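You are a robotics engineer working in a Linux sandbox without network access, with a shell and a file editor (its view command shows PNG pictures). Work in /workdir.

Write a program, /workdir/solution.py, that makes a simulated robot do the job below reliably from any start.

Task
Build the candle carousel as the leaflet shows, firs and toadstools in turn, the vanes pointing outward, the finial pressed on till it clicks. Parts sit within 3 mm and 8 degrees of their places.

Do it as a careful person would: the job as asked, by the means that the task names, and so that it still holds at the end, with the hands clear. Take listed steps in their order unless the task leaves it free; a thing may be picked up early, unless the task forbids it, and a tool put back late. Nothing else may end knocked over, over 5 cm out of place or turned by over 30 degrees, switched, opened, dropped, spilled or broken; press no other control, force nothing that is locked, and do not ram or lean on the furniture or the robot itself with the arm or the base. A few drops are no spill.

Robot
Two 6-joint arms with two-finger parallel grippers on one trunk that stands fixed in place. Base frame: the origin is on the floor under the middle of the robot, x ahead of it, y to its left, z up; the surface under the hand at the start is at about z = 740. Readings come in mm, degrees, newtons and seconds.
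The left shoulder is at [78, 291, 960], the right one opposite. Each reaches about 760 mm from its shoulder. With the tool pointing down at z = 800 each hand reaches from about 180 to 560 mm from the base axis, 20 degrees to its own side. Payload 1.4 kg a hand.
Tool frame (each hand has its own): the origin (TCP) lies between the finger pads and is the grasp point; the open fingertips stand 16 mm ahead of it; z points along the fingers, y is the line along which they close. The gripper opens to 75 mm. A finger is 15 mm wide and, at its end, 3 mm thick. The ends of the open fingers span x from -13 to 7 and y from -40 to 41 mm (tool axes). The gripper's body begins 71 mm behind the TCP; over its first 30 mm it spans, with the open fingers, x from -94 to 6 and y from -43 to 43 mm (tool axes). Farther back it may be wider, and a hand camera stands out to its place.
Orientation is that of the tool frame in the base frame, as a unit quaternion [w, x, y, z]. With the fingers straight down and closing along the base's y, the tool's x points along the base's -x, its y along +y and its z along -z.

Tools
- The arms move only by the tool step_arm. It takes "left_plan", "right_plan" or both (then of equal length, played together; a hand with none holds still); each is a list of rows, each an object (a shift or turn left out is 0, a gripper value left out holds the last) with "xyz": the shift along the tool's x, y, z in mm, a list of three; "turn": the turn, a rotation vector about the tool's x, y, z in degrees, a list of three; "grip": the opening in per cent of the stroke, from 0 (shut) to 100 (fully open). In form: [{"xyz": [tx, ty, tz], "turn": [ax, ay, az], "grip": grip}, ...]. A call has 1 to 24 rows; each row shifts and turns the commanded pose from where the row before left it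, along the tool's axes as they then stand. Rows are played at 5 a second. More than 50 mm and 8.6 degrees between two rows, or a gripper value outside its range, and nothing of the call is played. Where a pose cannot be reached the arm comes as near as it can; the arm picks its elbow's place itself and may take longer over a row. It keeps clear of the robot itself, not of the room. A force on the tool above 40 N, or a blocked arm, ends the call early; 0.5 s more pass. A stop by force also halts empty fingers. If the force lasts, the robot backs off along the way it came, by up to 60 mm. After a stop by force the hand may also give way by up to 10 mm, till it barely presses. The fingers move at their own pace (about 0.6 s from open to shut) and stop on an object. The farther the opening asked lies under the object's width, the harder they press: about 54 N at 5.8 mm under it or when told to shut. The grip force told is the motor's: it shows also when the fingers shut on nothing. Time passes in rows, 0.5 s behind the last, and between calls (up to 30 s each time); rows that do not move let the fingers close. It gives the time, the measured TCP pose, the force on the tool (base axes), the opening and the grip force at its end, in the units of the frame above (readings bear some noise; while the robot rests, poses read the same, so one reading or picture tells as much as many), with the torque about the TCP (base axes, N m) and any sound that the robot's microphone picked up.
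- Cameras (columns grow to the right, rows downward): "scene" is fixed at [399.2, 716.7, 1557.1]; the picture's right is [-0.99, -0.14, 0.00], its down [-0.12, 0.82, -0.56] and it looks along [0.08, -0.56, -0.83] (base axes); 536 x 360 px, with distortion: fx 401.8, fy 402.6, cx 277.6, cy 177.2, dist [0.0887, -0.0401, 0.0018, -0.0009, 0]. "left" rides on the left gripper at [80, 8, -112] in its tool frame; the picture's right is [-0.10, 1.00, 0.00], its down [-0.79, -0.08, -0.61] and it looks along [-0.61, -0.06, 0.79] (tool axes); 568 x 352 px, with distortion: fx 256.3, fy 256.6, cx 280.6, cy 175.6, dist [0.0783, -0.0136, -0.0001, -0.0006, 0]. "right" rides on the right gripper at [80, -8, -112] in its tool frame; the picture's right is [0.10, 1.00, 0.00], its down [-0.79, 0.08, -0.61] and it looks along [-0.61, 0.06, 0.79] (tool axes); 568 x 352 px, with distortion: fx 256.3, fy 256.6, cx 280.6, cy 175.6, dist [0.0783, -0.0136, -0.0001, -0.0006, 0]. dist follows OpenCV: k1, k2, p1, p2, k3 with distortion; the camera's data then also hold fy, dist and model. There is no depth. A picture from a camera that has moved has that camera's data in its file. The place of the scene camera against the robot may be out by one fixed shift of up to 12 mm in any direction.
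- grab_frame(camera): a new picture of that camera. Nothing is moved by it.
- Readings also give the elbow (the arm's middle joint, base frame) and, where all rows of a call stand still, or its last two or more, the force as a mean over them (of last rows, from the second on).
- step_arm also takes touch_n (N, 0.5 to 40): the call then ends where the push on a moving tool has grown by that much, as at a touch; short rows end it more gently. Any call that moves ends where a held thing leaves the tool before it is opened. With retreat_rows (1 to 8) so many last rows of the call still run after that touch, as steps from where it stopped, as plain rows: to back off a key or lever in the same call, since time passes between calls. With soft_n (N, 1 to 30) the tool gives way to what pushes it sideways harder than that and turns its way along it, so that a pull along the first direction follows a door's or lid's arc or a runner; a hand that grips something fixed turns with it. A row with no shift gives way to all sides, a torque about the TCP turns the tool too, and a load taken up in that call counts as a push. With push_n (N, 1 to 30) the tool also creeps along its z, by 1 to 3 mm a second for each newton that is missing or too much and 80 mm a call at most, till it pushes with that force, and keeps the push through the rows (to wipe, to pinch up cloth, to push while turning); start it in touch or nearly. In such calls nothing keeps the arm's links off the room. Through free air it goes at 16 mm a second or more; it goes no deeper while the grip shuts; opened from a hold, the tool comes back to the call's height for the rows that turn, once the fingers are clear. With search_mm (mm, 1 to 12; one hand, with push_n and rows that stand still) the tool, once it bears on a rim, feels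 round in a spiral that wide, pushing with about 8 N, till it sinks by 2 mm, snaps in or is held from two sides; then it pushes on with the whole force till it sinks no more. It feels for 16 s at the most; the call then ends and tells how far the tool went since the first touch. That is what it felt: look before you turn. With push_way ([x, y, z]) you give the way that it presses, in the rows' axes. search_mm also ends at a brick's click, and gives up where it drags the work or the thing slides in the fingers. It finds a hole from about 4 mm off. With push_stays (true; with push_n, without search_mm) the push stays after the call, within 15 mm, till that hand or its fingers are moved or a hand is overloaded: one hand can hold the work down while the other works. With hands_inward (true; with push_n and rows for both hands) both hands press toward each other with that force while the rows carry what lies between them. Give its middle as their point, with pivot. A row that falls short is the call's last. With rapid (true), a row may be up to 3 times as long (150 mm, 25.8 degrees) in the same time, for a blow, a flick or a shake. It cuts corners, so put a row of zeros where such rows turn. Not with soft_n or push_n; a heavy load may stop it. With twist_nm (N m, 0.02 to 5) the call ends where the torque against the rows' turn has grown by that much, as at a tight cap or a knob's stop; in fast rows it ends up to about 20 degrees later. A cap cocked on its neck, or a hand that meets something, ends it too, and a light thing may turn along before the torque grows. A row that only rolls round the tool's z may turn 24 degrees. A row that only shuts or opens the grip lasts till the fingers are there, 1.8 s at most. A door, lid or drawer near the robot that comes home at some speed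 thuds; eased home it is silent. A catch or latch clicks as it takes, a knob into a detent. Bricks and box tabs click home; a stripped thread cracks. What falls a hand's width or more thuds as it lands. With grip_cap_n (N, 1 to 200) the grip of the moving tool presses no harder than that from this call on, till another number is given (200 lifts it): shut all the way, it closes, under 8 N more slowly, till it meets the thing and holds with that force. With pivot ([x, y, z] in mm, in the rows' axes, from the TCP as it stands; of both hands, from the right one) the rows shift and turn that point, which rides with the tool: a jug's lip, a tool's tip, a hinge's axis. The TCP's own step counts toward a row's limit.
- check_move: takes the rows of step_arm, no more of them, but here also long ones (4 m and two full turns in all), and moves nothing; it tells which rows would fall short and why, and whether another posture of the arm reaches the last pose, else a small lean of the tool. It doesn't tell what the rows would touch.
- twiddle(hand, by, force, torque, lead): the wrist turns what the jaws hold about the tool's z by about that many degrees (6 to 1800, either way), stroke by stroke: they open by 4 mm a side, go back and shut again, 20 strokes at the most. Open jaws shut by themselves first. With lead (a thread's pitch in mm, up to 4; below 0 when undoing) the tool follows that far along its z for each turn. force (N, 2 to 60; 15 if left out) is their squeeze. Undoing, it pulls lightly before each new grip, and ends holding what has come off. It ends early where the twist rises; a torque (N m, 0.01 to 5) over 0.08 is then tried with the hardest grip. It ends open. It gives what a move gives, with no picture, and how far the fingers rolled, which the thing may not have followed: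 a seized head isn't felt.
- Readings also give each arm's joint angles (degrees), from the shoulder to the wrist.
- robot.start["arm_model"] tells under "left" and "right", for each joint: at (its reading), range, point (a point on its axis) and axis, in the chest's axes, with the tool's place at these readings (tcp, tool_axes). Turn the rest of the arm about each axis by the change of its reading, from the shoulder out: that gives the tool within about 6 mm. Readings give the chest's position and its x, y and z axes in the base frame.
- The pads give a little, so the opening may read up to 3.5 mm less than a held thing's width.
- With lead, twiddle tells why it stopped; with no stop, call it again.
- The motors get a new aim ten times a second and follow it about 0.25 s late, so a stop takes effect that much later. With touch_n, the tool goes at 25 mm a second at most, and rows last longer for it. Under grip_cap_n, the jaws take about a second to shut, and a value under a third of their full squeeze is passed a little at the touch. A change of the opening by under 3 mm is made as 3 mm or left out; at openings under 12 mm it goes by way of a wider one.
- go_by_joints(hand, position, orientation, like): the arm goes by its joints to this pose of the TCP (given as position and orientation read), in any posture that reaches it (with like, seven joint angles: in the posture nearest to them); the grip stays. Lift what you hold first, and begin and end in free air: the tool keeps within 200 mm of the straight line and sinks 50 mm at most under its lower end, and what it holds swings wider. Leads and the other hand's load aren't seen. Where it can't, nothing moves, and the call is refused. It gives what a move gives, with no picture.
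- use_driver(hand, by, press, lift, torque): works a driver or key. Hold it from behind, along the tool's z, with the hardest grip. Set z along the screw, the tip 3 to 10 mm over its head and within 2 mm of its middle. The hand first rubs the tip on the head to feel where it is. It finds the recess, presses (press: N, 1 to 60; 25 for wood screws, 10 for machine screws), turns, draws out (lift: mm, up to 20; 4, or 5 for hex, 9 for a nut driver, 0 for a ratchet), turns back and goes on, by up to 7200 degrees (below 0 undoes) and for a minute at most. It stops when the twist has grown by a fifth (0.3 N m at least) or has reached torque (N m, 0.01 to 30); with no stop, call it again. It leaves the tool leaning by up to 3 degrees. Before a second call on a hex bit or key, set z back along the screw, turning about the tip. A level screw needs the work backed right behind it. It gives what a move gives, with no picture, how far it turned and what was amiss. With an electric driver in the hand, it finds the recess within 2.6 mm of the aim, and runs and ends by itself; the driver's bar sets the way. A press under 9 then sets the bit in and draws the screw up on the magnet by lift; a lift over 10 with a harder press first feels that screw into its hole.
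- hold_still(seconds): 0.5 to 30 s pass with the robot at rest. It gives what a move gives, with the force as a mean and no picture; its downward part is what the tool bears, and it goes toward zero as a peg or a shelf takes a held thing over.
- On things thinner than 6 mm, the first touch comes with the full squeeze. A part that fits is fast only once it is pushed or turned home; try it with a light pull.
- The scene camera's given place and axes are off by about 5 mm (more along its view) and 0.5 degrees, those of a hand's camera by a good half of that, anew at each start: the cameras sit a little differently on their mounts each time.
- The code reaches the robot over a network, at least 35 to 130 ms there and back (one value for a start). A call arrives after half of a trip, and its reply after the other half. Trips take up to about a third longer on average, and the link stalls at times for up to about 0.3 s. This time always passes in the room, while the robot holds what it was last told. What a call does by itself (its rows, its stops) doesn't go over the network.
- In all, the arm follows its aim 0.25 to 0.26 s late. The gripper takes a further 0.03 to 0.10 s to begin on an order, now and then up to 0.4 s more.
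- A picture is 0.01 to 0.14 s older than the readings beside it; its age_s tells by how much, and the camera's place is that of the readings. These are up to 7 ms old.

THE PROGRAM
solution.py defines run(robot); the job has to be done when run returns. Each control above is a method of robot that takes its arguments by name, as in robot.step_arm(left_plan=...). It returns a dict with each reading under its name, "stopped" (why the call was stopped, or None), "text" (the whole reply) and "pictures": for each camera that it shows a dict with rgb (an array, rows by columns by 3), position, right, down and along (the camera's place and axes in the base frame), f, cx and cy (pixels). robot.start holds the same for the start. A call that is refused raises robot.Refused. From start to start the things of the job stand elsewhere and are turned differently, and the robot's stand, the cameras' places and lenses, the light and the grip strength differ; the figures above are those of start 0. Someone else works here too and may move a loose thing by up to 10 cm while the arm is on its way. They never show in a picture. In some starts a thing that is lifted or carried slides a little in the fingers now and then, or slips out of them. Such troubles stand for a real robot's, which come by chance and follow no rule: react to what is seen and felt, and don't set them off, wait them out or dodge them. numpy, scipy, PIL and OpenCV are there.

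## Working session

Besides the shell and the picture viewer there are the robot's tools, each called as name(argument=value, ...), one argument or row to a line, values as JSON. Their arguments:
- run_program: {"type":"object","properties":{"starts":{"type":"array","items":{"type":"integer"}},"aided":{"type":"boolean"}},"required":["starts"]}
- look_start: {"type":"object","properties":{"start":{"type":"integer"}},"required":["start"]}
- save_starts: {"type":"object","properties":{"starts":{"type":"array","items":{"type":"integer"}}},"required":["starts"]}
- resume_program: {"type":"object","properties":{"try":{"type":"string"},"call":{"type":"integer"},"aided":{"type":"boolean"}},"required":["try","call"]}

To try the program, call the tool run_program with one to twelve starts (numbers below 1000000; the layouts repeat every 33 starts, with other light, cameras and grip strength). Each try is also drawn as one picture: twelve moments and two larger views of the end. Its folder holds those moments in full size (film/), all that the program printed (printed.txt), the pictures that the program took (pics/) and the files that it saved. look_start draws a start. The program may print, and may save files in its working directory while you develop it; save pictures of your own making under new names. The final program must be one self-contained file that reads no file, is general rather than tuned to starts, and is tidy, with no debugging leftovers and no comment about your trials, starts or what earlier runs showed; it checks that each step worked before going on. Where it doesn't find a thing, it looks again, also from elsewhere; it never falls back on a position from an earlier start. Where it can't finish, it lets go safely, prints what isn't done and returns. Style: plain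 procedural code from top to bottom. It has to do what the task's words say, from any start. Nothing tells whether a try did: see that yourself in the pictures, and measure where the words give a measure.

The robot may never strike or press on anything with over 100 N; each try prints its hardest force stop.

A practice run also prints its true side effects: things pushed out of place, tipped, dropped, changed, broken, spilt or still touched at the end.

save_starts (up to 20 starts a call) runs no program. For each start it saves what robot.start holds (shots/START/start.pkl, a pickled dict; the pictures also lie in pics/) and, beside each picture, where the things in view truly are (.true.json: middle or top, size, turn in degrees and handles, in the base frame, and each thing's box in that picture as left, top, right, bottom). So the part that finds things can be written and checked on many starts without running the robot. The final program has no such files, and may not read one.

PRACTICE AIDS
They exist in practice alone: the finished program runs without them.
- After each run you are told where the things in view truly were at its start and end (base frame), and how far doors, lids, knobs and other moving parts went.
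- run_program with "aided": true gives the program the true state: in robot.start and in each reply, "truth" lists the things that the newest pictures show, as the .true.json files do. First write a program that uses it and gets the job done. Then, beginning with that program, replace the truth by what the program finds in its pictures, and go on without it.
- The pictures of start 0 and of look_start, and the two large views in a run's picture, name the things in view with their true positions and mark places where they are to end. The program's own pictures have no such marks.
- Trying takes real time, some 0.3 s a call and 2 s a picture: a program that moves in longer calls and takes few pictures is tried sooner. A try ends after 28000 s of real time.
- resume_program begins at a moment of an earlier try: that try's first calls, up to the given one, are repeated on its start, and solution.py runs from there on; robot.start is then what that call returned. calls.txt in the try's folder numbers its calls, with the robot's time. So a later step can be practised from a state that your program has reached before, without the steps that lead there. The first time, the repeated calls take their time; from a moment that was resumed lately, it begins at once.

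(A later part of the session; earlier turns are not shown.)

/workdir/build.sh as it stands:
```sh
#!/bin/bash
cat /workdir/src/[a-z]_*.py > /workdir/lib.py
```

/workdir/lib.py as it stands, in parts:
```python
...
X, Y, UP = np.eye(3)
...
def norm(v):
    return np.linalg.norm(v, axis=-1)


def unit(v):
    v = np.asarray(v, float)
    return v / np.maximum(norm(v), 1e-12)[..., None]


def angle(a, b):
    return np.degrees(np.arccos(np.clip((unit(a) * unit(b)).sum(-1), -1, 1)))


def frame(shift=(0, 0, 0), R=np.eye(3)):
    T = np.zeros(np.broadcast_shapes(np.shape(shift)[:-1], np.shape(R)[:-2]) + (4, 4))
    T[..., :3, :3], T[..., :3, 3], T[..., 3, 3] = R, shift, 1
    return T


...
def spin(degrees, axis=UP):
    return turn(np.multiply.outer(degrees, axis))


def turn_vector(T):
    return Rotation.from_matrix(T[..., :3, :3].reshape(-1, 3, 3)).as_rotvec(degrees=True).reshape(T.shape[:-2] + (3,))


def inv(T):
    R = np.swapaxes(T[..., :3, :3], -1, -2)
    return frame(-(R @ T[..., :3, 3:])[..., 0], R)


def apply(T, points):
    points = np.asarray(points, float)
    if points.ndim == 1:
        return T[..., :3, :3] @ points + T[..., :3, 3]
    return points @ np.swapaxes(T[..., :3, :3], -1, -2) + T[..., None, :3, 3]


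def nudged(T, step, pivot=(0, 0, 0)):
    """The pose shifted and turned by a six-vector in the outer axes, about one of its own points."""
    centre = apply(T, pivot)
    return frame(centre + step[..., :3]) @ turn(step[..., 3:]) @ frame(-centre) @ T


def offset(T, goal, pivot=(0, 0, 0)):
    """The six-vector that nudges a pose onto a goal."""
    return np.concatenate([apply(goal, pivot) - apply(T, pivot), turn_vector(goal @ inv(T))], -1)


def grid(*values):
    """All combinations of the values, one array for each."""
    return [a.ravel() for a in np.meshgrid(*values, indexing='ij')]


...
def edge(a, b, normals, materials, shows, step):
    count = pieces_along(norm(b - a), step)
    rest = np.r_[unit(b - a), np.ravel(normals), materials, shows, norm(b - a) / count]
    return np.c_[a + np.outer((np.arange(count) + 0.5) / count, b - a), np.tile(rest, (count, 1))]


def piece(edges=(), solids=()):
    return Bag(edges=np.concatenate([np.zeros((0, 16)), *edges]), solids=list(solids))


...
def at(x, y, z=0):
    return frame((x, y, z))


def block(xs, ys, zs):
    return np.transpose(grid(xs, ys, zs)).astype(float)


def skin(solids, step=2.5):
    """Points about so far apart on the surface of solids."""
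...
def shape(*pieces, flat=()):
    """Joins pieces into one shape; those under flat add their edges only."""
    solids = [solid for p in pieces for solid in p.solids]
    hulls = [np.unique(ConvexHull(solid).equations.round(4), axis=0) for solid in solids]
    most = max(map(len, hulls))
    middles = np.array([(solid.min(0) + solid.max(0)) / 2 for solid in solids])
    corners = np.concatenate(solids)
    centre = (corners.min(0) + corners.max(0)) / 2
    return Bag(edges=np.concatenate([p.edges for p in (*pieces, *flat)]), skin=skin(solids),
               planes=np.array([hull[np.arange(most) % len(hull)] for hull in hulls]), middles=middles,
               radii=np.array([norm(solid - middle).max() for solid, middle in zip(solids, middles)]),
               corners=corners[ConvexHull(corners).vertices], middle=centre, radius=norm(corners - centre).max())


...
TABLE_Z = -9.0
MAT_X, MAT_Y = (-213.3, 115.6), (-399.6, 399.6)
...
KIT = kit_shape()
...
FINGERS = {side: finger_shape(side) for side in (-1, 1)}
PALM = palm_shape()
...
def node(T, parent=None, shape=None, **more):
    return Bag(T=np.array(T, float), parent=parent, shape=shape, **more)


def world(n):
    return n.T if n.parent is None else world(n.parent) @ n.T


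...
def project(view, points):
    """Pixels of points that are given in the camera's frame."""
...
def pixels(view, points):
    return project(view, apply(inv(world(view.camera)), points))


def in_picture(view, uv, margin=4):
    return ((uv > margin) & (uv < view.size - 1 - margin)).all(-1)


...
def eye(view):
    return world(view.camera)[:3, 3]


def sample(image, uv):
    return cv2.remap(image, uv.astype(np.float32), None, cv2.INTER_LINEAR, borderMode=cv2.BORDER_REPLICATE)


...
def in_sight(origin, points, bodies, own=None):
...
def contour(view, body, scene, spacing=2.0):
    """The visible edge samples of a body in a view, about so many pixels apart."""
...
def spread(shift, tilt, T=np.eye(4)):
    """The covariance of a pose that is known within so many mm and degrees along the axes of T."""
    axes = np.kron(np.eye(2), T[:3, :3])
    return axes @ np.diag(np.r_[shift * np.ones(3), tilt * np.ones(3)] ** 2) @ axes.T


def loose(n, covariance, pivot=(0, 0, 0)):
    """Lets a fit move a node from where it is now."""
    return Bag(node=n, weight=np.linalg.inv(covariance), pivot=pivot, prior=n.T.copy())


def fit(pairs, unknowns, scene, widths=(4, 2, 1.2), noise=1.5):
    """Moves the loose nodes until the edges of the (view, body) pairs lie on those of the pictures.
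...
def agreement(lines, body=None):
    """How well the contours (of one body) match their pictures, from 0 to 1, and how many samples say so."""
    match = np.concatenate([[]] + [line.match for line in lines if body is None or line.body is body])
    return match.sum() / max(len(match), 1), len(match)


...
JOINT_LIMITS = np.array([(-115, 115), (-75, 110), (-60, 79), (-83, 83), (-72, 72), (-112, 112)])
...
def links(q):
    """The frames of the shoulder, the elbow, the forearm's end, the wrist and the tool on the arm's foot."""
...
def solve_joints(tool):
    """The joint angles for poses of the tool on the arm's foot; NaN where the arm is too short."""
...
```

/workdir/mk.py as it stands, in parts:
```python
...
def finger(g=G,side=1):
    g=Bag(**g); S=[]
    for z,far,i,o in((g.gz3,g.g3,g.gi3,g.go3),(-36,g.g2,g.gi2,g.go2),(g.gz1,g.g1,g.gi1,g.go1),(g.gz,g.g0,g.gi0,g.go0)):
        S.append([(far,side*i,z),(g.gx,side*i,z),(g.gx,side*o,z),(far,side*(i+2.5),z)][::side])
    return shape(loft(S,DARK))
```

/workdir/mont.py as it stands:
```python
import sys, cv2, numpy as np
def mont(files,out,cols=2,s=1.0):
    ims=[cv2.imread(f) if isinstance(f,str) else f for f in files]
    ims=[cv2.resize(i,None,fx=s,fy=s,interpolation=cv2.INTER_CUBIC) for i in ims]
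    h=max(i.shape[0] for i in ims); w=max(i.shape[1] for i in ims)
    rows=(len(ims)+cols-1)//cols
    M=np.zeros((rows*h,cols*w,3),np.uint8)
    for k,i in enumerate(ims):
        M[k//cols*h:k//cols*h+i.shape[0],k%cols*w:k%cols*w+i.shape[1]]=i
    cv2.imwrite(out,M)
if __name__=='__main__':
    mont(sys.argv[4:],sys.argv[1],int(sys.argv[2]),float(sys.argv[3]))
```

```bash
cd /workdir; cat >> src/d_arm.py <<'EOF'


def joint_room(q):
    """How many degrees the tightest joint has left; below zero where the pose is out of reach."""
    return np.nan_to_num(np.minimum(q - JOINT_LIMITS[:, 0], JOINT_LIMITS[:, 1] - q).min(-1), nan=-99)


def read_pose(reply, name):
    w, x, y, z = reply[name + '_orientation']
    return frame(reply[name + '_position'], Rotation.from_quat([x, y, z, w]).as_matrix())


def new_hand(start, name, side):
    """All that is known about one arm.

    q and aim are its read and its commanded joints; origin is its foot in the kit's frame; errors are the offsets
    of its joints and of that origin, learned from the sightings of the kit; fix is what the last sighting left over.
    """
    picture = start['pictures'][name]
    axes = Rotation.from_matrix(np.transpose([picture['right'], picture['down'], picture['along']])).as_matrix()
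    foot = frame(np.add(start['chest position'], (60, 300 * side, 0)))
    q = solve_joints(inv(foot) @ read_pose(start, name))
    return Bag(name=name, side=side, foot=foot, q=q, aim=q.copy(), gap=start[name + '_finger_gap'], held=None,
               mount=inv(read_pose(start, name)) @ frame(picture['position'], axes), origin=at(-480, -70, -749) @ foot,
               errors=np.zeros(12), doubt=np.diag(ERROR_SPREAD ** 2), sightings=[], fix=np.eye(4), colours=None)


# ---------------------------------------------------------------- where the hands truly are

ERROR_SPREAD = np.array([3, 3, 3, 3, 3, 3, 60, 60, 15, 0.4, 0.4, 5])
UNEXPLAINED = spread(1.0, 0.22) if False else np.diag([1.0] * 3 + [0.22] * 3) ** 2


def modelled_pose(hand, q, errors):
    return nudged(hand.origin, errors[..., 6:]) @ links(q + errors[..., :6])[-1]


def tool_pose(hand, q=None):
    return modelled_pose(hand, hand.q if q is None else q, hand.errors) @ hand.fix


def joints_for(hand, tool):
    return solve_joints(inv(nudged(hand.origin, hand.errors[6:])) @ tool @ inv(hand.fix)) - hand.errors[:6]


def error_slopes(hand, q):
    """The modelled poses for rows of joints, and how they change with each of the arm's errors."""
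    poses = modelled_pose(hand, q[:, None], hand.errors + 0.01 * np.eye(13, 12, -1))
    return poses[:, 0], np.swapaxes(offset(poses[:, :1], poses[:, 1:]), 1, 2) / 0.01


def learn_errors(hand, tool, weight):
    """Adds a sighting of the tool's true pose and fits the arm's errors to all sightings."""
    hand.sightings.append((hand.q, tool, weight @ np.linalg.inv(np.eye(6) + UNEXPLAINED @ weight)))
    q, tools, weights = map(np.array, zip(*hand.sightings))
    for _ in range(3):
        poses, slopes = error_slopes(hand, q)
        misses = offset(poses, tools)
        trust = weights / (1 + np.einsum('ni,nij,nj->n', misses, weights, misses) / 200)[:, None, None]
        hand.doubt = np.linalg.inv(np.einsum('nia,nij,njb->ab', slopes, trust, slopes) + np.diag(ERROR_SPREAD ** -2.0))
        hand.errors = hand.errors + hand.doubt @ (np.einsum('nia,nij,nj->a', slopes, trust, misses)
                                                  - hand.errors / ERROR_SPREAD ** 2)
    hand.fix = inv(modelled_pose(hand, hand.q, hand.errors)) @ tool


def other(job, hand):
    return job.hands[1 - job.hands.index(hand)] if False else next(h for h in job.hands if h is not hand)


def gripper_nodes(hand, tool, doubt):
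    fingers = [node(at(0, side * hand.gap / 2), tool, FINGERS[side], doubt=doubt) for side in (-1, 1)]
    return [*fingers, node(np.eye(4), tool, PALM, doubt=doubt)]
EOF
sed -i 's/UNEXPLAINED = spread(1.0, 0.22) if False else /UNEXPLAINED = /; s/return job.hands\[1 - job.hands.index(hand)\] if False else /return /' src/d_arm.py
cat > src/e_move.py <<'EOF'


# ---------------------------------------------------------------- keeping clear of things

def thinned(points, step):
    """Fewer of a gripper's points: so far apart near the fingertips, and wider with the distance from them."""
    level = np.round(np.log2(1 + norm(points) / 30))[:, None]
    return points[np.unique(np.c_[np.round(points / step / 2 ** level), level], axis=0, return_index=True)[1]]


FINGER_POINTS = {side: thinned(FINGERS[side].skin, 2.5) for side in (-1, 1)}
PALM_POINTS = thinned(PALM.skin, 2.5)
ARM_RADIUS = 55
STAND_POINTS = skin([block((60, 150), (-460, 460), (820, 885))], 10)
LEAFLET_POINTS = skin([np.r_[block((200, 205), (-380, 340), 0), block((350, 355), (-380, 340), 260)]], 10)


def body_points(hand, q, gap, load=None):
    """Points on a hand, its arm and its load for rows of joints, and how much room each of them needs."""
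    points = np.concatenate([FINGER_POINTS[side] + side * gap / 2 * Y for side in (-1, 1)] + [PALM_POINTS])
    needs = 1.5 + norm(points) / 16
    if load is not None:
        points, needs = np.r_[points, load], np.r_[needs, np.full(len(load), 1.5)]
    foot = nudged(hand.origin, hand.errors[6:])
    elbow, end, wrist = ((foot @ link)[:, None, :3, 3] for link in links(q + hand.errors[:6])[1:4])
    forearm = elbow + (end - elbow) * np.linspace(0, 1, 7)[:, None]
    return np.concatenate([apply(tool_pose(hand, q), points), forearm, wrist], 1), np.r_[needs, [ARM_RADIUS] * 8]


def floor_height(points):
    """The height of the mat, or of the table beside it."""
    x, y = points[..., 0], points[..., 1]
    return np.where((x > MAT_X[0] - 3) & (x < MAT_X[1] + 3) & (abs(y) < MAT_Y[1] + 3), 0, TABLE_Z)


def surroundings(job, hand, ignore=(), partner=True):
    """Search trees over what a hand must not touch, each with the extra room it needs."""
    to_kit = nudged(hand.origin, hand.errors[6:]) @ inv(hand.foot)
    things = [apply(world(part), part.shape.skin) for part in job.parts
              if part.parent is not hand and not any(part is p for p in ignore) and part.holder is not hand]
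    clouds = [(np.concatenate([KIT.skin[KIT.skin[:, 2] > 1], LEAFLET_POINTS, apply(to_kit, STAND_POINTS), *things]), 0)]
    if partner:
        second = other(job, hand)
        points = body_points(second, second.q[None], second.gap)[0][0]
        clouds += [(points[:-8], 15), (points[-8:], ARM_RADIUS + 15)]
    return [Bag(tree=cKDTree(cloud, balanced_tree=False), extra=extra, low=cloud.min(0), high=cloud.max(0))
            for cloud, extra in clouds]


def room(around, points, needs, enough=10):
    """For each row of points the least room, up to enough, that they have beyond their needs."""
    spare = points[..., 2] - floor_height(points) - np.minimum(needs, 1 + 0.7 * needs)
    for cloud in around:
        reach = needs + cloud.extra + enough
        near = ((points > cloud.low - reach[:, None]) & (points < cloud.high + reach[:, None])).all(-1)
        for group in (near & (needs < 6), near & (needs >= 6) & (needs < 30), near & (needs >= 30)):
            if group.any():
                column = np.nonzero(group)[1]
                distance = cloud.tree.query(points[group], distance_upper_bound=reach[column].max())[0]
                spare[group] = np.minimum(spare[group], distance - needs[column] - cloud.extra)
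    return np.minimum(spare.min(-1), enough)


def load_points(hand):
    return None if hand.held is None else apply(hand.held.T, hand.held.shape.skin[::3])


def between(a, b, step):
    """Rows of joints from a to b, about so many mm apart at the hand, that start and end gently."""
    poses = links(a + np.linspace(0, 1, 9)[:, None] * (b - a))[-1]
    steps = offset(poses[:-1], poses[1:])
    length = 8 * np.maximum(norm(steps[:, :3]), 5 * norm(steps[:, 3:])).max()
    share = np.linspace(0, 1, int(1.5 * length / step) + 2)[1:, None]
    return a + share ** 2 * (3 - 2 * share) * (b - a)


# ---------------------------------------------------------------- moving

def record(job, reply):
    for hand in job.hands:
        hand.q = solve_joints(inv(hand.foot) @ read_pose(reply, hand.name))
        hand.gap, hand.force = reply[hand.name + '_finger_gap'], np.array(reply[hand.name + '_force'])
        if hand.held is not None:
            hand.held.parent.T = tool_pose(hand)
    return reply


def play(job, hand, path, **options):
    """Commands rows of joints. Returns whether they were all played."""
    for first in range(0, len(path), 24):
        poses = links(np.array([hand.aim, *path[first:first + 24]]))[-1]
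        steps = inv(poses[:-1]) @ poses[1:]
        plan = [dict(xyz=step[:3, 3].tolist(), turn=turn_vector(step).tolist()) for step in steps]
        reply = record(job, job.robot.step_arm(**{hand.name + '_plan': plan}, **options))
        hand.aim = np.array(path[first + len(plan) - 1])
        if reply['stopped'] or 'out of reach' in reply['text']:
            hand.aim = hand.q.copy()
            return False
    return True


def route(job, hand, goal, around=None):
    """Corners of a free way from where the hand is to the goal's joints, or None."""
    around = around or surroundings(job, hand)
    load = load_points(hand)

    def spare(q):
        return room(around, *body_points(hand, q, hand.gap, load), enough=15)

    def is_free(a, b, least):
        path = between(a, b, 18)
        wanted = np.minimum(12, least[0] + 0.2 * norm(links(path)[-1][:, :3, 3] - links(hand.q)[-1][:3, 3]))
        wanted = np.minimum(wanted, least[1] + 0.2 * norm(links(path)[-1][:, :3, 3] - links(goal)[-1][:3, 3]))
        return all((spare(path[k::4]) >= wanted[k::4] - 1).all() for k in range(min(4, len(path))))

    ends = np.array([hand.q, goal])
    least = spare(ends)
    raised = [joints_for(hand, at(0, 0, lift) @ tool_pose(hand, ends)) for lift in (50, 100, 170)]
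    tucked = [ends + share * (np.c_[ends[:, 0], [REST[1:]] * 2] - ends) for share in (0.4, 1)]
    starts, finishes = ([ends[k]] + [q[k] for q in raised + tucked if joint_room(q[k]) > -2] for k in (0, 1))
    ways = [[a, b] for a in starts for b in finishes]
    ways += [[a, REST * (hand.side * share, 1, 1, 1, 1, 1), b] for a, b in ways for share in (-3, 1)]
    known = {}
    for way in sorted(ways, key=lambda way: norm(np.diff([hand.q, *way, goal], axis=0)).sum() + 5 * len(way)):
        legs = [(a, b) for a, b in zip([hand.q, *way], [*way, goal]) if norm(a - b) > 1e-6]
        for a, b in legs:
            key = a.tobytes() + b.tobytes()
            if key not in known:
                known[key] = is_free(a, b, least)
            if not known[key]:
                break
        else:
            return [b for a, b in legs]
    return None


REST = np.array([8.0, -18, 12, 75, 0, 0])


def follow(job, hand, corners, step=36):
    path = [q for a, b in zip([hand.aim, *corners], corners) for q in between(a, b, step)]
    return play(job, hand, path)


def travel(job, hand, goal):
    corners = route(job, hand, goal)
    return corners is not None and follow(job, hand, corners)


def rest(job, hand):
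    return travel(job, hand, REST * (hand.side, 1, 1, 1, 1, 1))


def set_grip(job, hand, gap, **options):
    record(job, job.robot.step_arm(**{hand.name + '_plan': [dict(grip=float(np.clip(gap / 0.75, 0, 100)))]}, **options))
EOF
cat > src/f_look.py <<'EOF'


# ---------------------------------------------------------------- looking

def take_picture(job, hand):
    picture = job.robot.grab_frame(camera=hand.name)['pictures'][hand.name]
    tool, second = node(tool_pose(hand)), other(job, hand)
    return Bag(hand=hand, tool=tool, camera=node(hand.mount, tool), rgb=picture['rgb'], likeness=None,
               image=cv2.GaussianBlur(picture['rgb'].astype(np.float32), (0, 0), 0.6),
               size=np.array(picture['rgb'].shape[1::-1]), focal=np.array([picture['f'], picture.get('fy', picture['f'])]),
               centre=np.array([picture['cx'], picture['cy']]), distortion=np.array(picture.get('dist', np.zeros(5))),
               blockers=gripper_nodes(hand, tool, 1.2) + gripper_nodes(second, node(tool_pose(second)), 4))


def fit_mount(hand, views):
    """Finds where the camera sits on the gripper from the outlines of the fingers."""
    tool = node(np.eye(4))
    camera = node(hand.mount, tool)
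    pairs = []
    for view in views:
        fingers = [node(finger.T, tool, finger.shape) for finger in view.blockers[:2]]
        pairs += [(Bag(**{**vars(view), 'camera': camera, 'blockers': fingers, 'likeness': None}), f) for f in fingers]
    fit(pairs, [loose(camera, spread(3, 0.15))], [], (8, 5, 3, 2, 1.5))
    hand.mount = camera.T


def mat_pattern(cell):
    """The kit as seen from above: 1 for wood, -1 for the mat and 0 where either may be."""
    x, y = np.meshgrid(np.arange(-330, 331, cell), np.arange(-330, 331, cell))
    pattern = np.where((x > MAT_X[0]) & (x < MAT_X[1]) & (abs(y) < 260), -1, 0)
    wood = cKDTree(KIT.skin[KIT.skin[:, 2] > 3, :2]).query(np.dstack([x, y]), distance_upper_bound=cell)[0] < cell
    return np.where(wood, 2, pattern).astype(np.float32)


def own_gripper_mask(view):
    mask = np.zeros(view.rgb.shape[:2], np.uint8)
    for body in view.blockers:
        for solid in body.shape.solids:
            points = apply(inv(world(view.camera)) @ world(body), solid)
            if (points[:, 2] > 5).all():
                cv2.fillConvexPoly(mask, cv2.convexHull(project(view, points).astype(np.int32)), 1)
    return cv2.dilate(mask, np.ones((7, 7), np.uint8)) > 0


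def search_kit(hand, view, cell=6):
    """Finds the kit anywhere in a view, and sets the arm's origin and the view's tool pose by it."""
    red, _, blue = np.moveaxis(view.image, 2, 0)
    warmth = (red - blue) / (red + blue + 20)
    usable = ~own_gripper_mask(view) & (red + blue > 50)
    level = cv2.threshold(np.uint8(np.clip(warmth[usable], -0.2, 0.25) * 500 + 110), 0, 1, cv2.THRESH_OTSU)[0]
    woody = np.clip((warmth * 500 + 110 - level) / 25, -1, 1).astype(np.float32) * usable
    pattern = mat_pattern(cell)
    half = len(pattern) // 2
    xs, ys = np.arange(-100, 1150, cell), np.arange(-700, 800, cell)
    ground = np.dstack([*np.meshgrid(xs, ys), np.full((len(ys), len(xs)), 760)])
    best = (-np.inf,)
    for tilt in np.transpose(grid((-4, 0, 4), (-4, 0, 4))):
        tool = nudged(hand.foot @ links(hand.q)[-1], np.r_[0, 0, 0, tilt, 0])
        points = apply(inv(tool @ hand.mount), ground)
        uv = project(view, points)
        plan = sample(woody, uv) * (in_picture(view, uv) & (points[..., 2] > 50))
        for yaw in range(-39, 40, 3):
            turned = cv2.warpAffine(pattern, cv2.getRotationMatrix2D((half, half), -yaw, 1), pattern.shape)
            _, score, _, (i, j) = cv2.minMaxLoc(cv2.matchTemplate(plan.astype(np.float32), turned, cv2.TM_CCORR))
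            best = max(best, (score, tool, at(xs[i + half], ys[j + half], 749) @ spin(yaw)), key=lambda b: b[0])
    hand.origin, view.tool.T = inv(best[2]) @ hand.foot, inv(best[2]) @ best[1]


def look(job, hand):
    """Takes a picture and finds from the kit in it where the camera truly was."""
    view = take_picture(job, hand)
    if hand.sightings:
        slopes = error_slopes(hand, hand.q[None])[1][0]
        doubt = slopes @ hand.doubt @ slopes.T + 2 * UNEXPLAINED
    else:
        fit_mount(hand, [view])
        view.camera.T = hand.mount
        search_kit(hand, view)
        doubt = spread(20, 3)
    widest = 5 * np.sqrt(np.trace(doubt[3:, 3:]))
    unknown = loose(view.tool, doubt)
    pairs = [(view, job.kit)] + [(view, part) for part in job.parts if part.steady]
    widths = [w for w in (12, 8, 5, 3) if w < 1.5 * widest] + [2, 1.2]
    lines, weight = fit(pairs, [unknown], [job.kit, *job.parts], widths)
    view.match, count = agreement(lines)
    view.found = view.match > 0.45 and count > 80
    if view.found:
        learn_errors(hand, view.tool.T, weight - unknown.weight)
    else:
        view.tool.T, weight = unknown.prior, unknown.weight
    view.doubt = np.linalg.inv(weight)
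    return view


def pointing(heading, pitch, roll=0):
    """The tool's orientation: straight down, pitched forward, and headed so far to the left."""
    return spin(heading) @ spin(180 - np.asarray(pitch, float), Y) @ spin(roll)


def view_poses(hand, target, distances):
    """Reachable joints from which the camera sees a target above its own fingers, and the ways it then looks."""
    heading, pitch, distance, across = grid(range(-180, 180, 12), range(-10, 71, 8), distances, (-0.4, 0, 0.4))
    tools = pointing(heading, pitch)
    ways = (tools[:, :3, :3] @ unit(np.c_[np.full(len(across), -0.33), across, np.ones(len(across))])[..., None])[..., 0]
    tools[:, :3, 3] = target - distance[:, None] * ways - apply(tools, hand.mount[:3, 3])
    q = joints_for(hand, tools)
    good = joint_room(q) > 2
    return Bag(q=q[good], ways=ways[good], distance=distance[good], across=abs(across[good]), tools=tools[good])


def go_and_look(job, hand, poses, cost, points, ignore=()):
    """Looks from the cheapest of the poses that is free, can be reached and has the points in sight."""
    around = surroundings(job, hand)
    second = other(job, hand)
    scene = [job.kit, *[p for p in job.parts if not any(p is i for i in ignore)],
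             *gripper_nodes(second, node(tool_pose(second)), 4)]
    tries = 0
    for k in np.argsort(cost)[:400]:
        if in_sight(apply(poses.tools[k], hand.mount[:3, 3]), points, scene).mean() < 0.7:
            continue
        if room(around, *body_points(hand, poses.q[k][None], hand.gap, load_points(hand)), enough=15)[0] < 14:
            continue
        corners = route(job, hand, poses.q[k], around)
        if corners is not None and follow(job, hand, corners):
            return look(job, hand)
        tries += 1
        if tries > 5:
            break
    return None


def find_kit(job, hand):
    """Looks over the table from up high until the kit is found."""
    for heading, pitch in ((-25, 20), (-10, 30), (-40, 25), (-25, 8)):
        pose = at(320, 190 * hand.side, 1000) @ pointing(heading * hand.side, pitch)
        follow(job, hand, [solve_joints(inv(hand.foot) @ pose)])
        view = look(job, hand)
        if view.found:
            return view
    return None


def survey(job, hand):
    """Views that cover this hand's half of the table from several sides."""
    views = []
    shoulder = hand.origin[:3, 3]
    for x, y, swing in ((-20, 100, -10), (90, 120, 20), (90, 350, -15), (-40, 370, 25), (-170, 350, -30),
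                        (-60, 230, -45), (-170, 120, 10), (-150, 240, 45)):
        target = np.array([x, y * hand.side, 0.0])
        poses = view_poses(hand, target, (330, 370, 410))
        wanted = spin(swing * hand.side)[:3, :3] @ unit((target - shoulder) * (1, 1, 0)) * 0.6 - 0.8 * UP
        cost = angle(poses.ways, wanted) + 0.15 * poses.distance + 30 * poses.across + 99 * (poses.tools[:, 2, 3] < 200)
        views.append(go_and_look(job, hand, poses, cost, target[None] + 60 * UP))
    return [view for view in views if view is not None]


def new_job(robot):
    return Bag(robot=robot, kit=node(np.eye(4), shape=KIT), parts=[],
               hands=[new_hand(robot.start, 'left', 1), new_hand(robot.start, 'right', -1)])
EOF
sed -i 's/    return Bag(edges=np.concatenate(\[p.edges for p in (\*pieces, \*flat)\]), skin=skin(solids),/    return Bag(edges=np.concatenate([p.edges for p in (*pieces, *flat)]), solids=solids, skin=skin(solids),/' src/a_base.py
sed -i 's/              if part.parent is not hand and not any(part is p for p in ignore) and part.holder is not hand\]/              if part is not hand.held and not any(part is p for p in ignore)]/' src/e_move.py
cat > dev.py <<'EOF'
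"""Development helpers: recording, replaying, drawing."""
import pickle,glob,os,time,sys,json
import lib
from lib import *
from mont import mont
np.set_printoptions(precision=2,suppress=True,linewidth=170)
class Rec:
    """Wraps a robot (or replays a record first) and logs all calls."""
    def __init__(s,robot=None,replay=None,upto=None,out='rec.pkl'):
        s.robot=robot; s.log=[]; s.old=[]; s.t=0
        if replay:
            R=load(replay); s.start=R[0]; s.old=R[1:][:upto]
        else: s.start=robot.start
        s.f=open(out,'wb') if robot else None
        if s.f: pickle.dump(s.start,s.f)
        s.Refused=robot.Refused if robot else type('Refused',(Exception,),{})
    def __getattr__(s,name):
        def call(**kw):
            n=len(s.log)
            if n<len(s.old):
                nm,k,r=s.old[n]
                if nm!=name: raise EOFError(f'replay diverged at {n}: {nm} vs {name}')
            elif s.robot is None: raise EOFError('end of record')
            else:
                t=time.time()
                try: r=getattr(s.robot,name)(**kw)
                except s.Refused as e: r=('refused',str(e))
                s.t+=time.time()-t
            s.log.append((name,kw,r))
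            if s.f: pickle.dump(s.log[-1],s.f); s.f.flush()
            if isinstance(r,tuple): raise s.Refused(r[1])
            return r
        return call
def rundir(x):
    if isinstance(x,str) and os.path.isdir(x): return x
    D=sorted(glob.glob('/workdir/runs/*_start*'),key=lambda s:int(os.path.basename(s).split('_')[0]))
    return D[x] if x<0 else [d for d in D if int(os.path.basename(d).split('_')[0])==x][0]
def load(x=-1):
    R=[]
    with open(rundir(x)+'/rec.pkl','rb') as f:
        while True:
            try: R.append(pickle.load(f))
            except (EOFError,pickle.UnpicklingError): return R
def draw(v,bodies,scene=None,s=2,col=(0,255,255),img=None,flip=True):
    im=cv2.resize(cv2.cvtColor(v.rgb,cv2.COLOR_RGB2BGR),None,fx=s,fy=s,interpolation=cv2.INTER_CUBIC) if img is None else img
    for b in bodies:
        c=contour(v,b,bodies if scene is None else scene,3/s)
        for p in np.round((c.uv+.5)*s-.5).astype(int): im[p[1],p[0]]=col
    return im[::-1,::-1].copy() if flip else im
def crop(v,p,r=40,size=300,bodies=(),scene=None,gain=1):
    s=size/(2*r); c=pixels(v,np.array(p,float))
    M=np.array([[-s,0,size/2+s*c[0]],[0,-s,size/2+s*c[1]]])
    im=cv2.warpAffine(cv2.cvtColor(v.rgb,cv2.COLOR_RGB2BGR),M,(size,size),flags=cv2.INTER_CUBIC); im=np.uint8(np.clip(im*float(gain),0,255))
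    for b in bodies:
        for q in np.round(np.c_[contour(v,b,bodies if scene is None else scene,1).uv,np.ones(len(contour(v,b,bodies if scene is None else scene,1).uv))]@M.T).astype(int):
            if (q>=0).all() and (q<size).all(): im[q[1],q[0]]=(0,255,255)
    return im
def show(ims,cols=3,s=1,out='/workdir/v/a.png'): mont(ims,out,cols,s)
EOF
./build.sh; cat > t.py <<'EOF'
from dev import *
t=time.time(); D={'left':[],'right':[]}; ims=[]
for s in range(33):
    st=pickle.load(open(f'shots/{s}/start.pkl','rb'))
    rb=Bag(start=st,grab_frame=lambda camera:st); job=new_job(rb); o=f'{s} '
    for h in job.hands:
        m=h.mount.copy(); v=look(job,h); D[h.name].append(np.r_[h.mount[:3,3],offset(m,h.mount)[3:]])
        k=h.foot@inv(h.origin); o+=f'{v.match:.2f} {k[:2,3]} {turn_vector(k)[2]:.0f}   '
        if not v.found: ims.append(draw(v,[job.kit],s=1))
    print(o)
for k,d in D.items(): print(k,np.mean(d,0),np.std(d,0))
print(time.time()-t)
if ims: show(ims[:9])
EOF
python3 t.py
```

```text
0 0.65 [452.  44.] 0   0.69 [446.  50.] -3   
1 0.63 [548.  26.] 3   0.26 [596. 110.] -6   
2 0.74 [398. 158.] 0   0.63 [410. 140.] 0   
3 0.66 [494. 170.] -3   0.70 [512. 146.] -6   
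4 0.69 [542.  -4.] 0   0.74 [560.  -4.] 0   
5 0.11 [644. 464.] -12   0.72 [608.  -4.] 3   
6 0.36 [554. -40.] 3   0.76 [572.  -4.] 0   
7 0.72 [452. 140.] 0   0.59 [446. 176.] 3   
8 0.71 [554. 170.] 3   0.08 [ 530. -352.] -9   
9 0.63 [518. 128.] 3   0.64 [488. 116.] 0   
10 0.60 [548. 164.] -6   0.06 [ 410. -370.] 18   
11 0.65 [512.  62.] -3   0.65 [500.  56.] 0   
12 0.71 [554.  20.] 0   0.67 [536.  20.] 0   
13 0.71 [440.  62.] 0   0.70 [458.  62.] 0   
14 0.76 [506.  74.] 0   0.74 [500.  62.] -3   
15 0.66 [470.  62.] 0   0.10 [ 572. -370.] 15   
16 0.65 [542. -40.] -3   0.68 [548. -10.] 0   
17 0.64 [488.   8.] 0   0.55 [482.  44.] 3   
18 0.49 [548.   8.] 3   0.75 [548.  44.] 0   
19 0.73 [452. 122.] 0   0.68 [458. 104.] 3   
20 0.63 [500.  74.] 6   0.71 [500.  56.] 0   
21 0.69 [554. -40.] 0   0.63 [548. -40.] -3   
22 0.67 [446. 104.] -3   0.10 [ 458. -370.] -3   
23 0.75 [542.  44.] -3   0.73 [548.  68.] 0   
24 0.73 [584.  44.] 0   0.71 [602.  50.] 0   
25 0.64 [494.  20.] 0   0.59 [488.  20.] 0   
26 0.73 [566. 134.] 0   0.09 [ 434. -364.] 21   
27 0.72 [452.  50.] -3   0.69 [452.  80.] 3   
28 0.69 [560.  68.] 3   0.07 [ 446. -370.] 18   
29 0.70 [500. -40.] -3   0.72 [488. -10.] 0   
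30 0.68 [488. 104.] 0   0.10 [ 506. -370.] 6   
31 0.68 [536.  56.] 9   0.07 [ 320. -364.] -12   
32 0.64 [602.  26.] 3   0.63 [572.  68.] 3   
left [  80.41    7.96 -110.95   -0.04    0.04   -0.01] [2.2  1.62 2.57 0.1  0.04 0.07]
right [  80.56   -7.48 -112.07   -0.05    0.01    0.03] [2.15 1.98 2.29 0.09 0.04 0.06]
16.98297953605652
```

```bash
cd /workdir; cat > solution.py <<'EOF'
import sys; sys.path.insert(0,'/workdir')
from dev import *
def run(robot):
    R=Rec(robot); job=new_job(R); t=time.time(); o=''
    for h in job.hands: follow(job,h,[REST*(h.side,1,1,1,1,1)])
    for h in job.hands:
        v=find_kit(job,h)
        if v is None: print('no kit',h.name); continue
        V=[v]+survey(job,h)
        o+=f'{h.name} {[round(v.match,2) for v in V]} '
        rest(job,h)
    print(o.replace('np.float64',''),round(time.time()-t),round(R.t))
EOF
python3 -c "
from dev import *
print(links(REST)[-1]+at(60,300,960))"
```

```text
[[   0.08   -0.14    0.35  278.69]
 [  -0.13    1.99    0.05  330.74]
 [  -0.36    0.      0.07 1056.25]
 [   0.      0.      0.      2.  ]]
```

run_program(
  starts=[5,2],
  aided=true,
)

```text
start 5: the program ran to its end; ended at 56 s after 40 calls; force stops 0; side effects: none; picture: runs/011_start5/film.png
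truly, at the start (base frame, mm): spindle turntable middle [624.0, 216.0, 824.0], turned -90.0 degrees; fir figure middle [538.0, 410.0, 776.0], turned 173.0 degrees; toadstool figure middle [582.0, 326.0, 769.0], turned -17.0 degrees; fir figure middle [492.0, 247.0, 776.0], turned 46.0 degrees; toadstool figure middle [377.0, 113.0, 769.0], turned 171.0 degrees; turned pillar middle [624.0, 369.0, 810.0], turned -90.0 degrees; turned pillar middle [624.0, 313.0, 810.0], turned -90.0 degrees; top beam middle [439.0, 281.0, 753.0], turned -90.0 degrees; small candle middle [424.0, 91.0, 780.0], turned -90.0 degrees; small candle middle [424.0, 41.0, 780.0], turned -90.0 degrees; small candle middle [424.0, -9.0, 780.0], turned -90.0 degrees; small candle middle [424.0, -59.0, 780.0], turned -90.0 degrees; fan hub middle [381.0, -165.0, 773.0], turned 117.0 degrees; fan vane middle [524.0, -184.0, 764.0], turned -90.0 degrees; fan vane middle [590.0, -184.0, 764.0], turned -90.0 degrees; fan vane middle [664.0, -144.0, 760.0], turned 31.0 degrees
truly, at the end (base frame, mm): spindle turntable middle [624.0, 216.0, 824.0], turned -90.0 degrees; fir figure middle [538.0, 410.0, 776.0], turned 173.0 degrees; toadstool figure middle [582.0, 326.0, 769.0], turned -17.0 degrees; fir figure middle [492.0, 247.0, 776.0], turned 46.0 degrees; toadstool figure middle [377.0, 113.0, 769.0], turned 171.0 degrees; turned pillar middle [624.0, 369.0, 810.0], turned -90.0 degrees; turned pillar middle [624.0, 313.0, 810.0], turned -90.0 degrees; top beam middle [439.0, 281.0, 753.0], turned -90.0 degrees; small candle middle [424.0, 91.0, 780.0], turned -90.0 degrees; small candle middle [424.0, 41.0, 780.0], turned -90.0 degrees; small candle middle [424.0, -9.0, 780.0], turned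 -90.0 degrees; small candle middle [424.0, -59.0, 780.0], turned -90.0 degrees; fan hub middle [381.0, -165.0, 773.0], turned 117.0 degrees; fan vane middle [524.0, -184.0, 764.0], turned -90.0 degrees; fan vane middle [590.0, -184.0, 764.0], turned -90.0 degrees; fan vane middle [664.0, -144.0, 760.0], turned 31.0 degrees
left [(0.66), (0.59), (0.66), (0.62), (0.63), (0.64), (0.63), (0.7), (0.67)] right [(0.77), (0.69), (0.73), (0.65), (0.64), (0.73), (0.68), (0.76), (0.73)]  24 22

start 2: the program ran to its end; ended at 65 s after 40 calls; force stops 0; side effects: none; picture: runs/011_start2/film.png
truly, at the start (base frame, mm): spindle turntable middle [476.0, 369.0, 824.0], turned -7.0 degrees; fir figure middle [295.0, 536.0, 776.0], turned -72.0 degrees; toadstool figure middle [277.0, 463.0, 769.0], turned 26.0 degrees; fir figure middle [350.0, 458.0, 776.0], turned 134.0 degrees; toadstool figure middle [197.0, 517.0, 769.0], turned -25.0 degrees; turned pillar middle [424.0, 519.0, 810.0], turned -90.0 degrees; turned pillar middle [424.0, 463.0, 810.0], turned -90.0 degrees; top beam middle [264.0, 577.0, 749.0], turned -2.0 degrees; small candle middle [224.0, 241.0, 780.0], turned -90.0 degrees; small candle middle [224.0, 191.0, 780.0], turned -90.0 degrees; small candle middle [224.0, 141.0, 780.0], turned -90.0 degrees; small candle middle [224.0, 91.0, 780.0], turned -90.0 degrees; fan hub middle [227.0, 14.0, 773.0], turned -113.0 degrees; fan vane middle [324.0, -34.0, 764.0], turned -90.0 degrees; fan vane middle [390.0, -34.0, 764.0], turned -90.0 degrees; fan vane middle [456.0, -34.0, 764.0], turned -90.0 degrees
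truly, at the end (base frame, mm): spindle turntable middle [476.0, 369.0, 824.0], turned -7.0 degrees; fir figure middle [295.0, 536.0, 776.0], turned -72.0 degrees; toadstool figure middle [277.0, 463.0, 769.0], turned 26.0 degrees; fir figure middle [350.0, 458.0, 776.0], turned 134.0 degrees; toadstool figure middle [197.0, 517.0, 769.0], turned -25.0 degrees; turned pillar middle [424.0, 519.0, 810.0], turned -90.0 degrees; turned pillar middle [424.0, 463.0, 810.0], turned -90.0 degrees; top beam middle [264.0, 577.0, 749.0], turned -2.0 degrees; small candle middle [224.0, 241.0, 780.0], turned -90.0 degrees; small candle middle [224.0, 191.0, 780.0], turned -90.0 degrees; small candle middle [224.0, 141.0, 780.0], turned -90.0 degrees; small candle middle [224.0, 91.0, 780.0], turned -90.0 degrees; fan hub middle [227.0, 14.0, 773.0], turned -113.0 degrees; fan vane middle [324.0, -34.0, 764.0], turned -90.0 degrees; fan vane middle [390.0, -34.0, 764.0], turned -90.0 degrees; fan vane middle [456.0, -34.0, 764.0], turned -90.0 degrees
left [(0.76), (0.72), (0.8), (0.71), (0.76), (0.63), (0.66), (0.64), (0.78)] right [(0.57), (0.55), (0.64), (0.56), (0.53), (0.56), (0.53), (0.5), (0.42)]  27 25
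```

```bash
cd /workdir; cat >> dev.py <<'EOF'
def replay_survey(x):
    R=Rec(replay=rundir(x)); job=new_job(R); V=[]
    for name,kw,r in R.old:
        if name=='step_arm': record(job,r)
        elif name=='grab_frame':
            job.robot=Bag(grab_frame=lambda camera:r); v=look(job,job.hands[kw['camera']=='right']); v.truth=r.get('truth'); V.append(v)
    return job,V
EOF
python3 -c "
from dev import *
job,V=replay_survey('runs/011_start2')
show([draw(v,[job.kit],s=1) for v in V[:9]]+[draw(v,[job.kit],s=1) for v in V[12:]],3,1)
for h in job.hands: print(h.errors)
print([len(v.truth or []) for v in V]); print([t for t in V[-1].truth if 'finial' in t['name']])
"
```

```text
[-0.74  0.16  1.66  5.39  0.98  0.28 75.87 -5.24  0.23 -0.56 -0.46 -2.05]
[-0.91  0.2   0.98 -0.29  1.   -3.29 17.79 29.52  2.64 -0.07 -0.63 -2.52]
[16, 16, 16, 16, 16, 16, 16, 16, 16, 16, 16, 16, 16, 16, 16, 16, 16, 16]
[]
```

View /workdir/v/a.png

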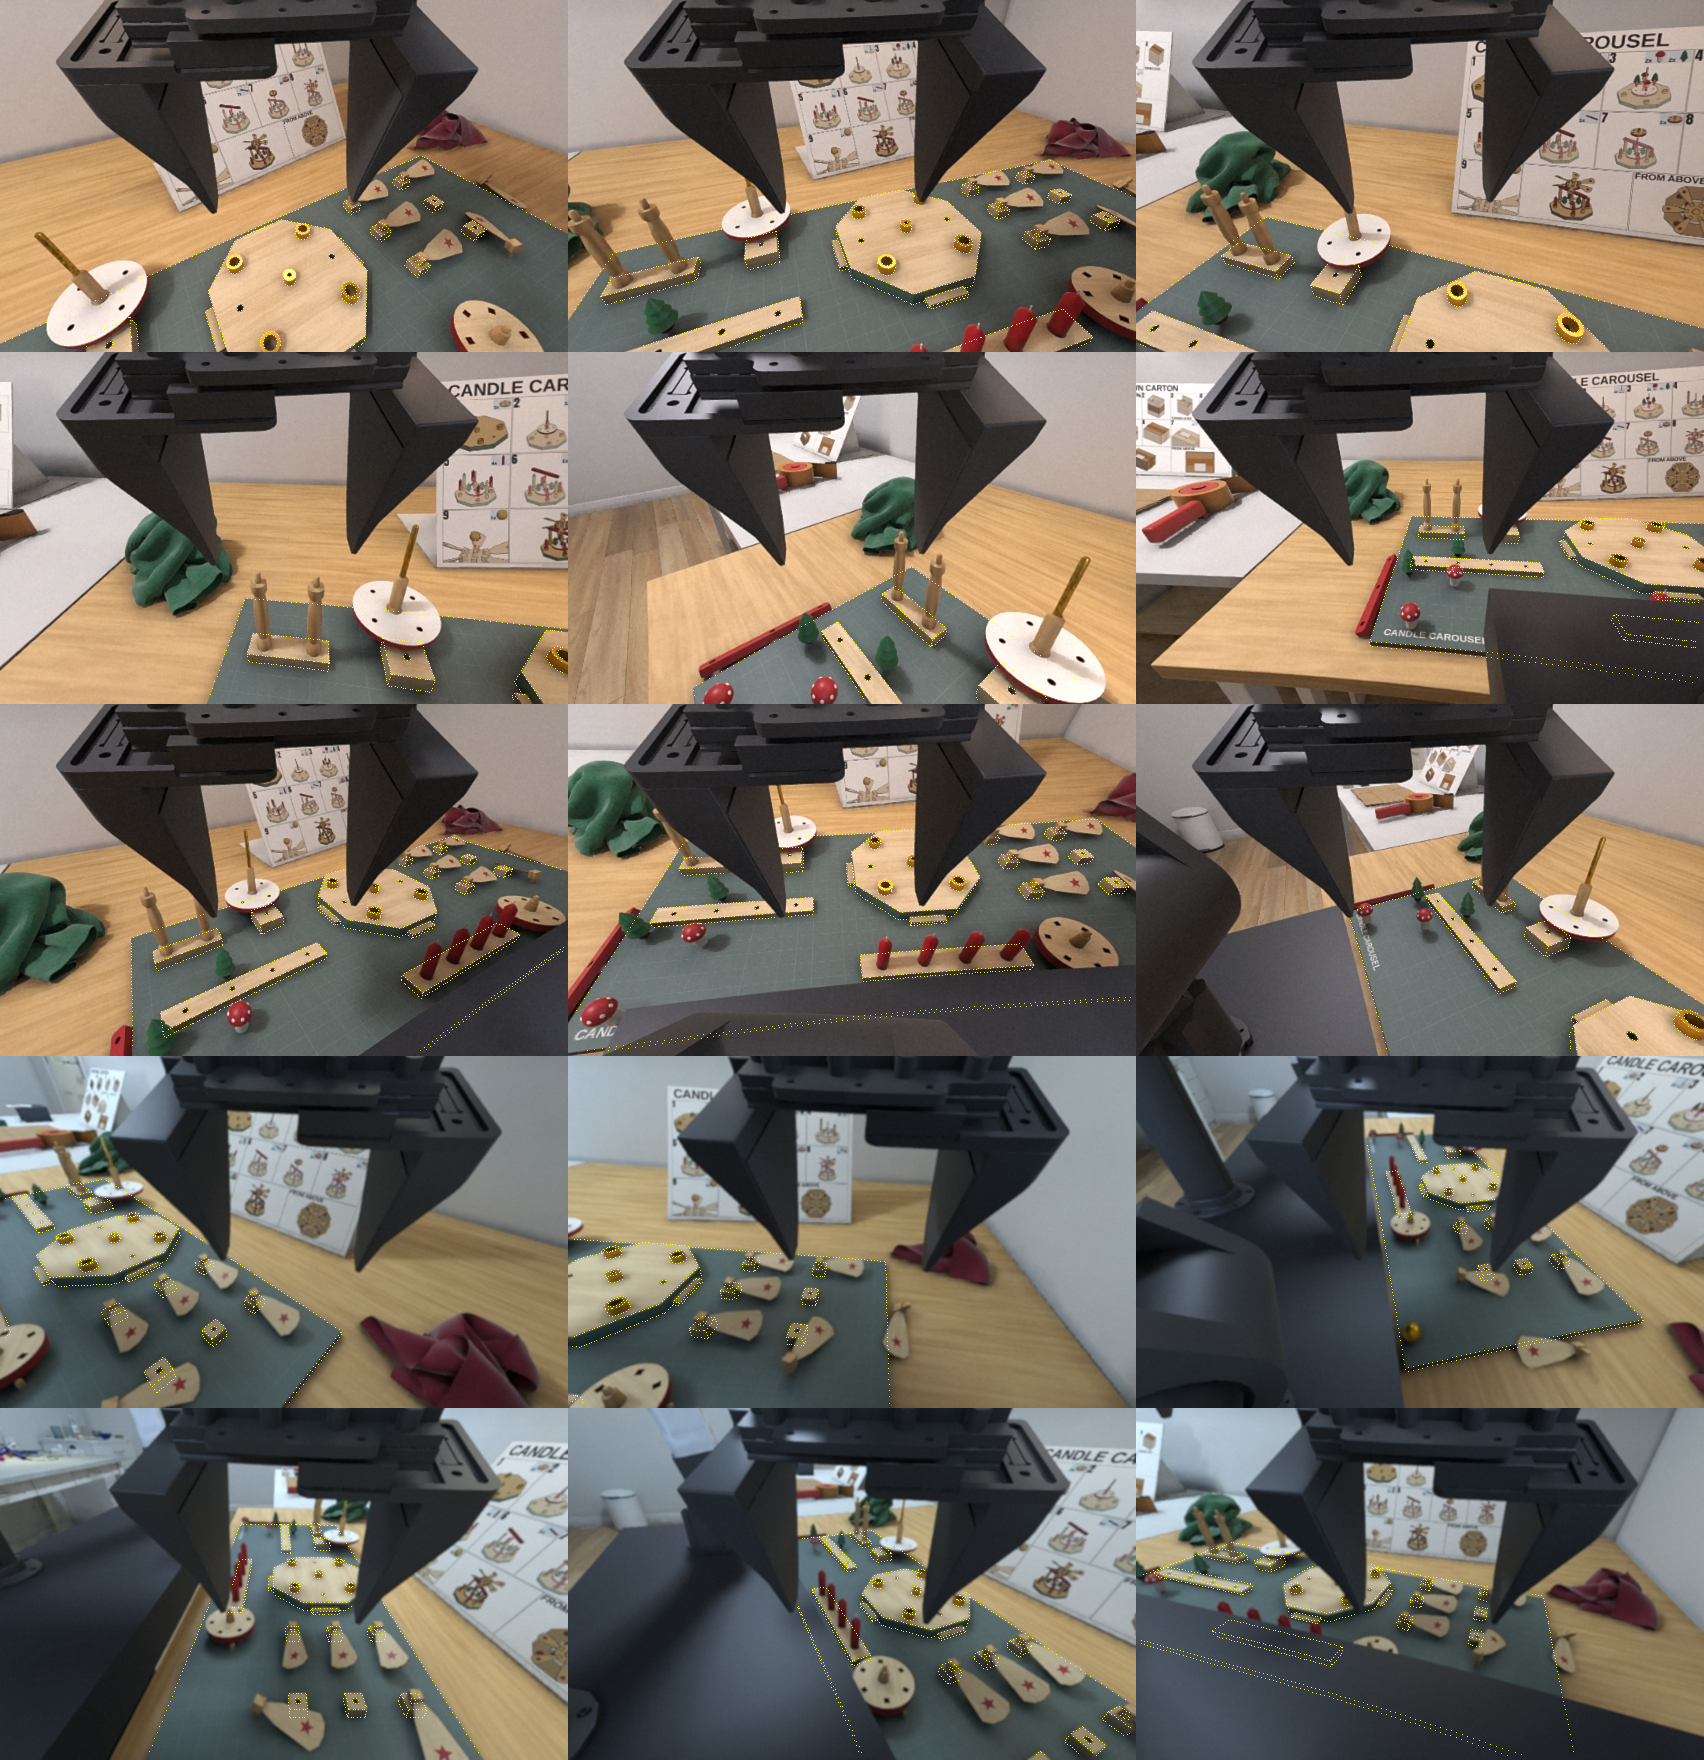

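```bash
cd /workdir; cat > t.py <<'EOF'
from dev import *
job,V=replay_survey('runs/011_start2')
K=at(387.3,166,749)
for h in job.hands: print((K@nudged(h.origin,h.errors[6:]))[:3,3])
best=[]
for x in range(130,170,4):
  for z in range(860,900,4):
    b=node(inv(K),shape=shape(piece(solids=[block((-80,x),(-450,450),(z-55,z))]),flat=[piece([edge(np.array([x,-450.,z]),np.array([x,450.,z]),(UP,X),(ANY,ANY),1,4)])])) if 0 else node(inv(K),shape=Bag(edges=edge(np.array([x,-400.,z]),np.array([x,400.,z]),(UP,X),(ANY,ANY),1,4)))
    l,_=fit([(V[i],b) for i in(5,6,7,8,14,15,16,17)],[],[],(2.4,)); best.append((round(agreement(l)[0],2),x,z))
print(sorted(best)[-6:])
EOF
python3 t.py
```

```text
[ 87.61 295.29 960.13]
[  62.51 -299.09  962.54]
[(np.float64(0.32), 162, 888), (np.float64(0.32), 166, 896), (np.float64(0.33), 162, 872), (np.float64(0.34), 162, 864), (np.float64(0.34), 162, 884), (np.float64(0.46), 162, 860)]
```

```bash
cd /workdir; sed -i 's/range(130,170,4)/range(150,184,2)/; s/range(860,900,4)/range(830,870,2)/' t.py; cat >> t.py <<'EOF'
for h in job.hands:
    for p in((300,200,900),(400,200,850),(450,100,800)):
        q=solve_joints(inv(h.foot)@at(p[0],p[1]*h.side,p[2])@pointing(0,10)); print(h.name,(K@tool_pose(h,q))[:3,3]-(p[0],p[1]*h.side,p[2]))
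EOF
python3 t.py
```

```text
[ 87.61 295.29 960.13]
[  62.51 -299.09  962.54]
[(np.float64(0.42), 164, 858), (np.float64(0.42), 166, 852), (np.float64(0.43), 164, 854), (np.float64(0.46), 162, 860), (np.float64(0.51), 162, 858), (np.float64(0.51), 164, 856)]
left [-0.97 11.27 -2.78]
left [-2.76  8.41 -1.91]
left [ 0.71 13.67 -0.9 ]
right [-1.61 -3.    0.53]
right [-1.55 -3.47  1.46]
right [-0.48 -5.03  1.59]
```

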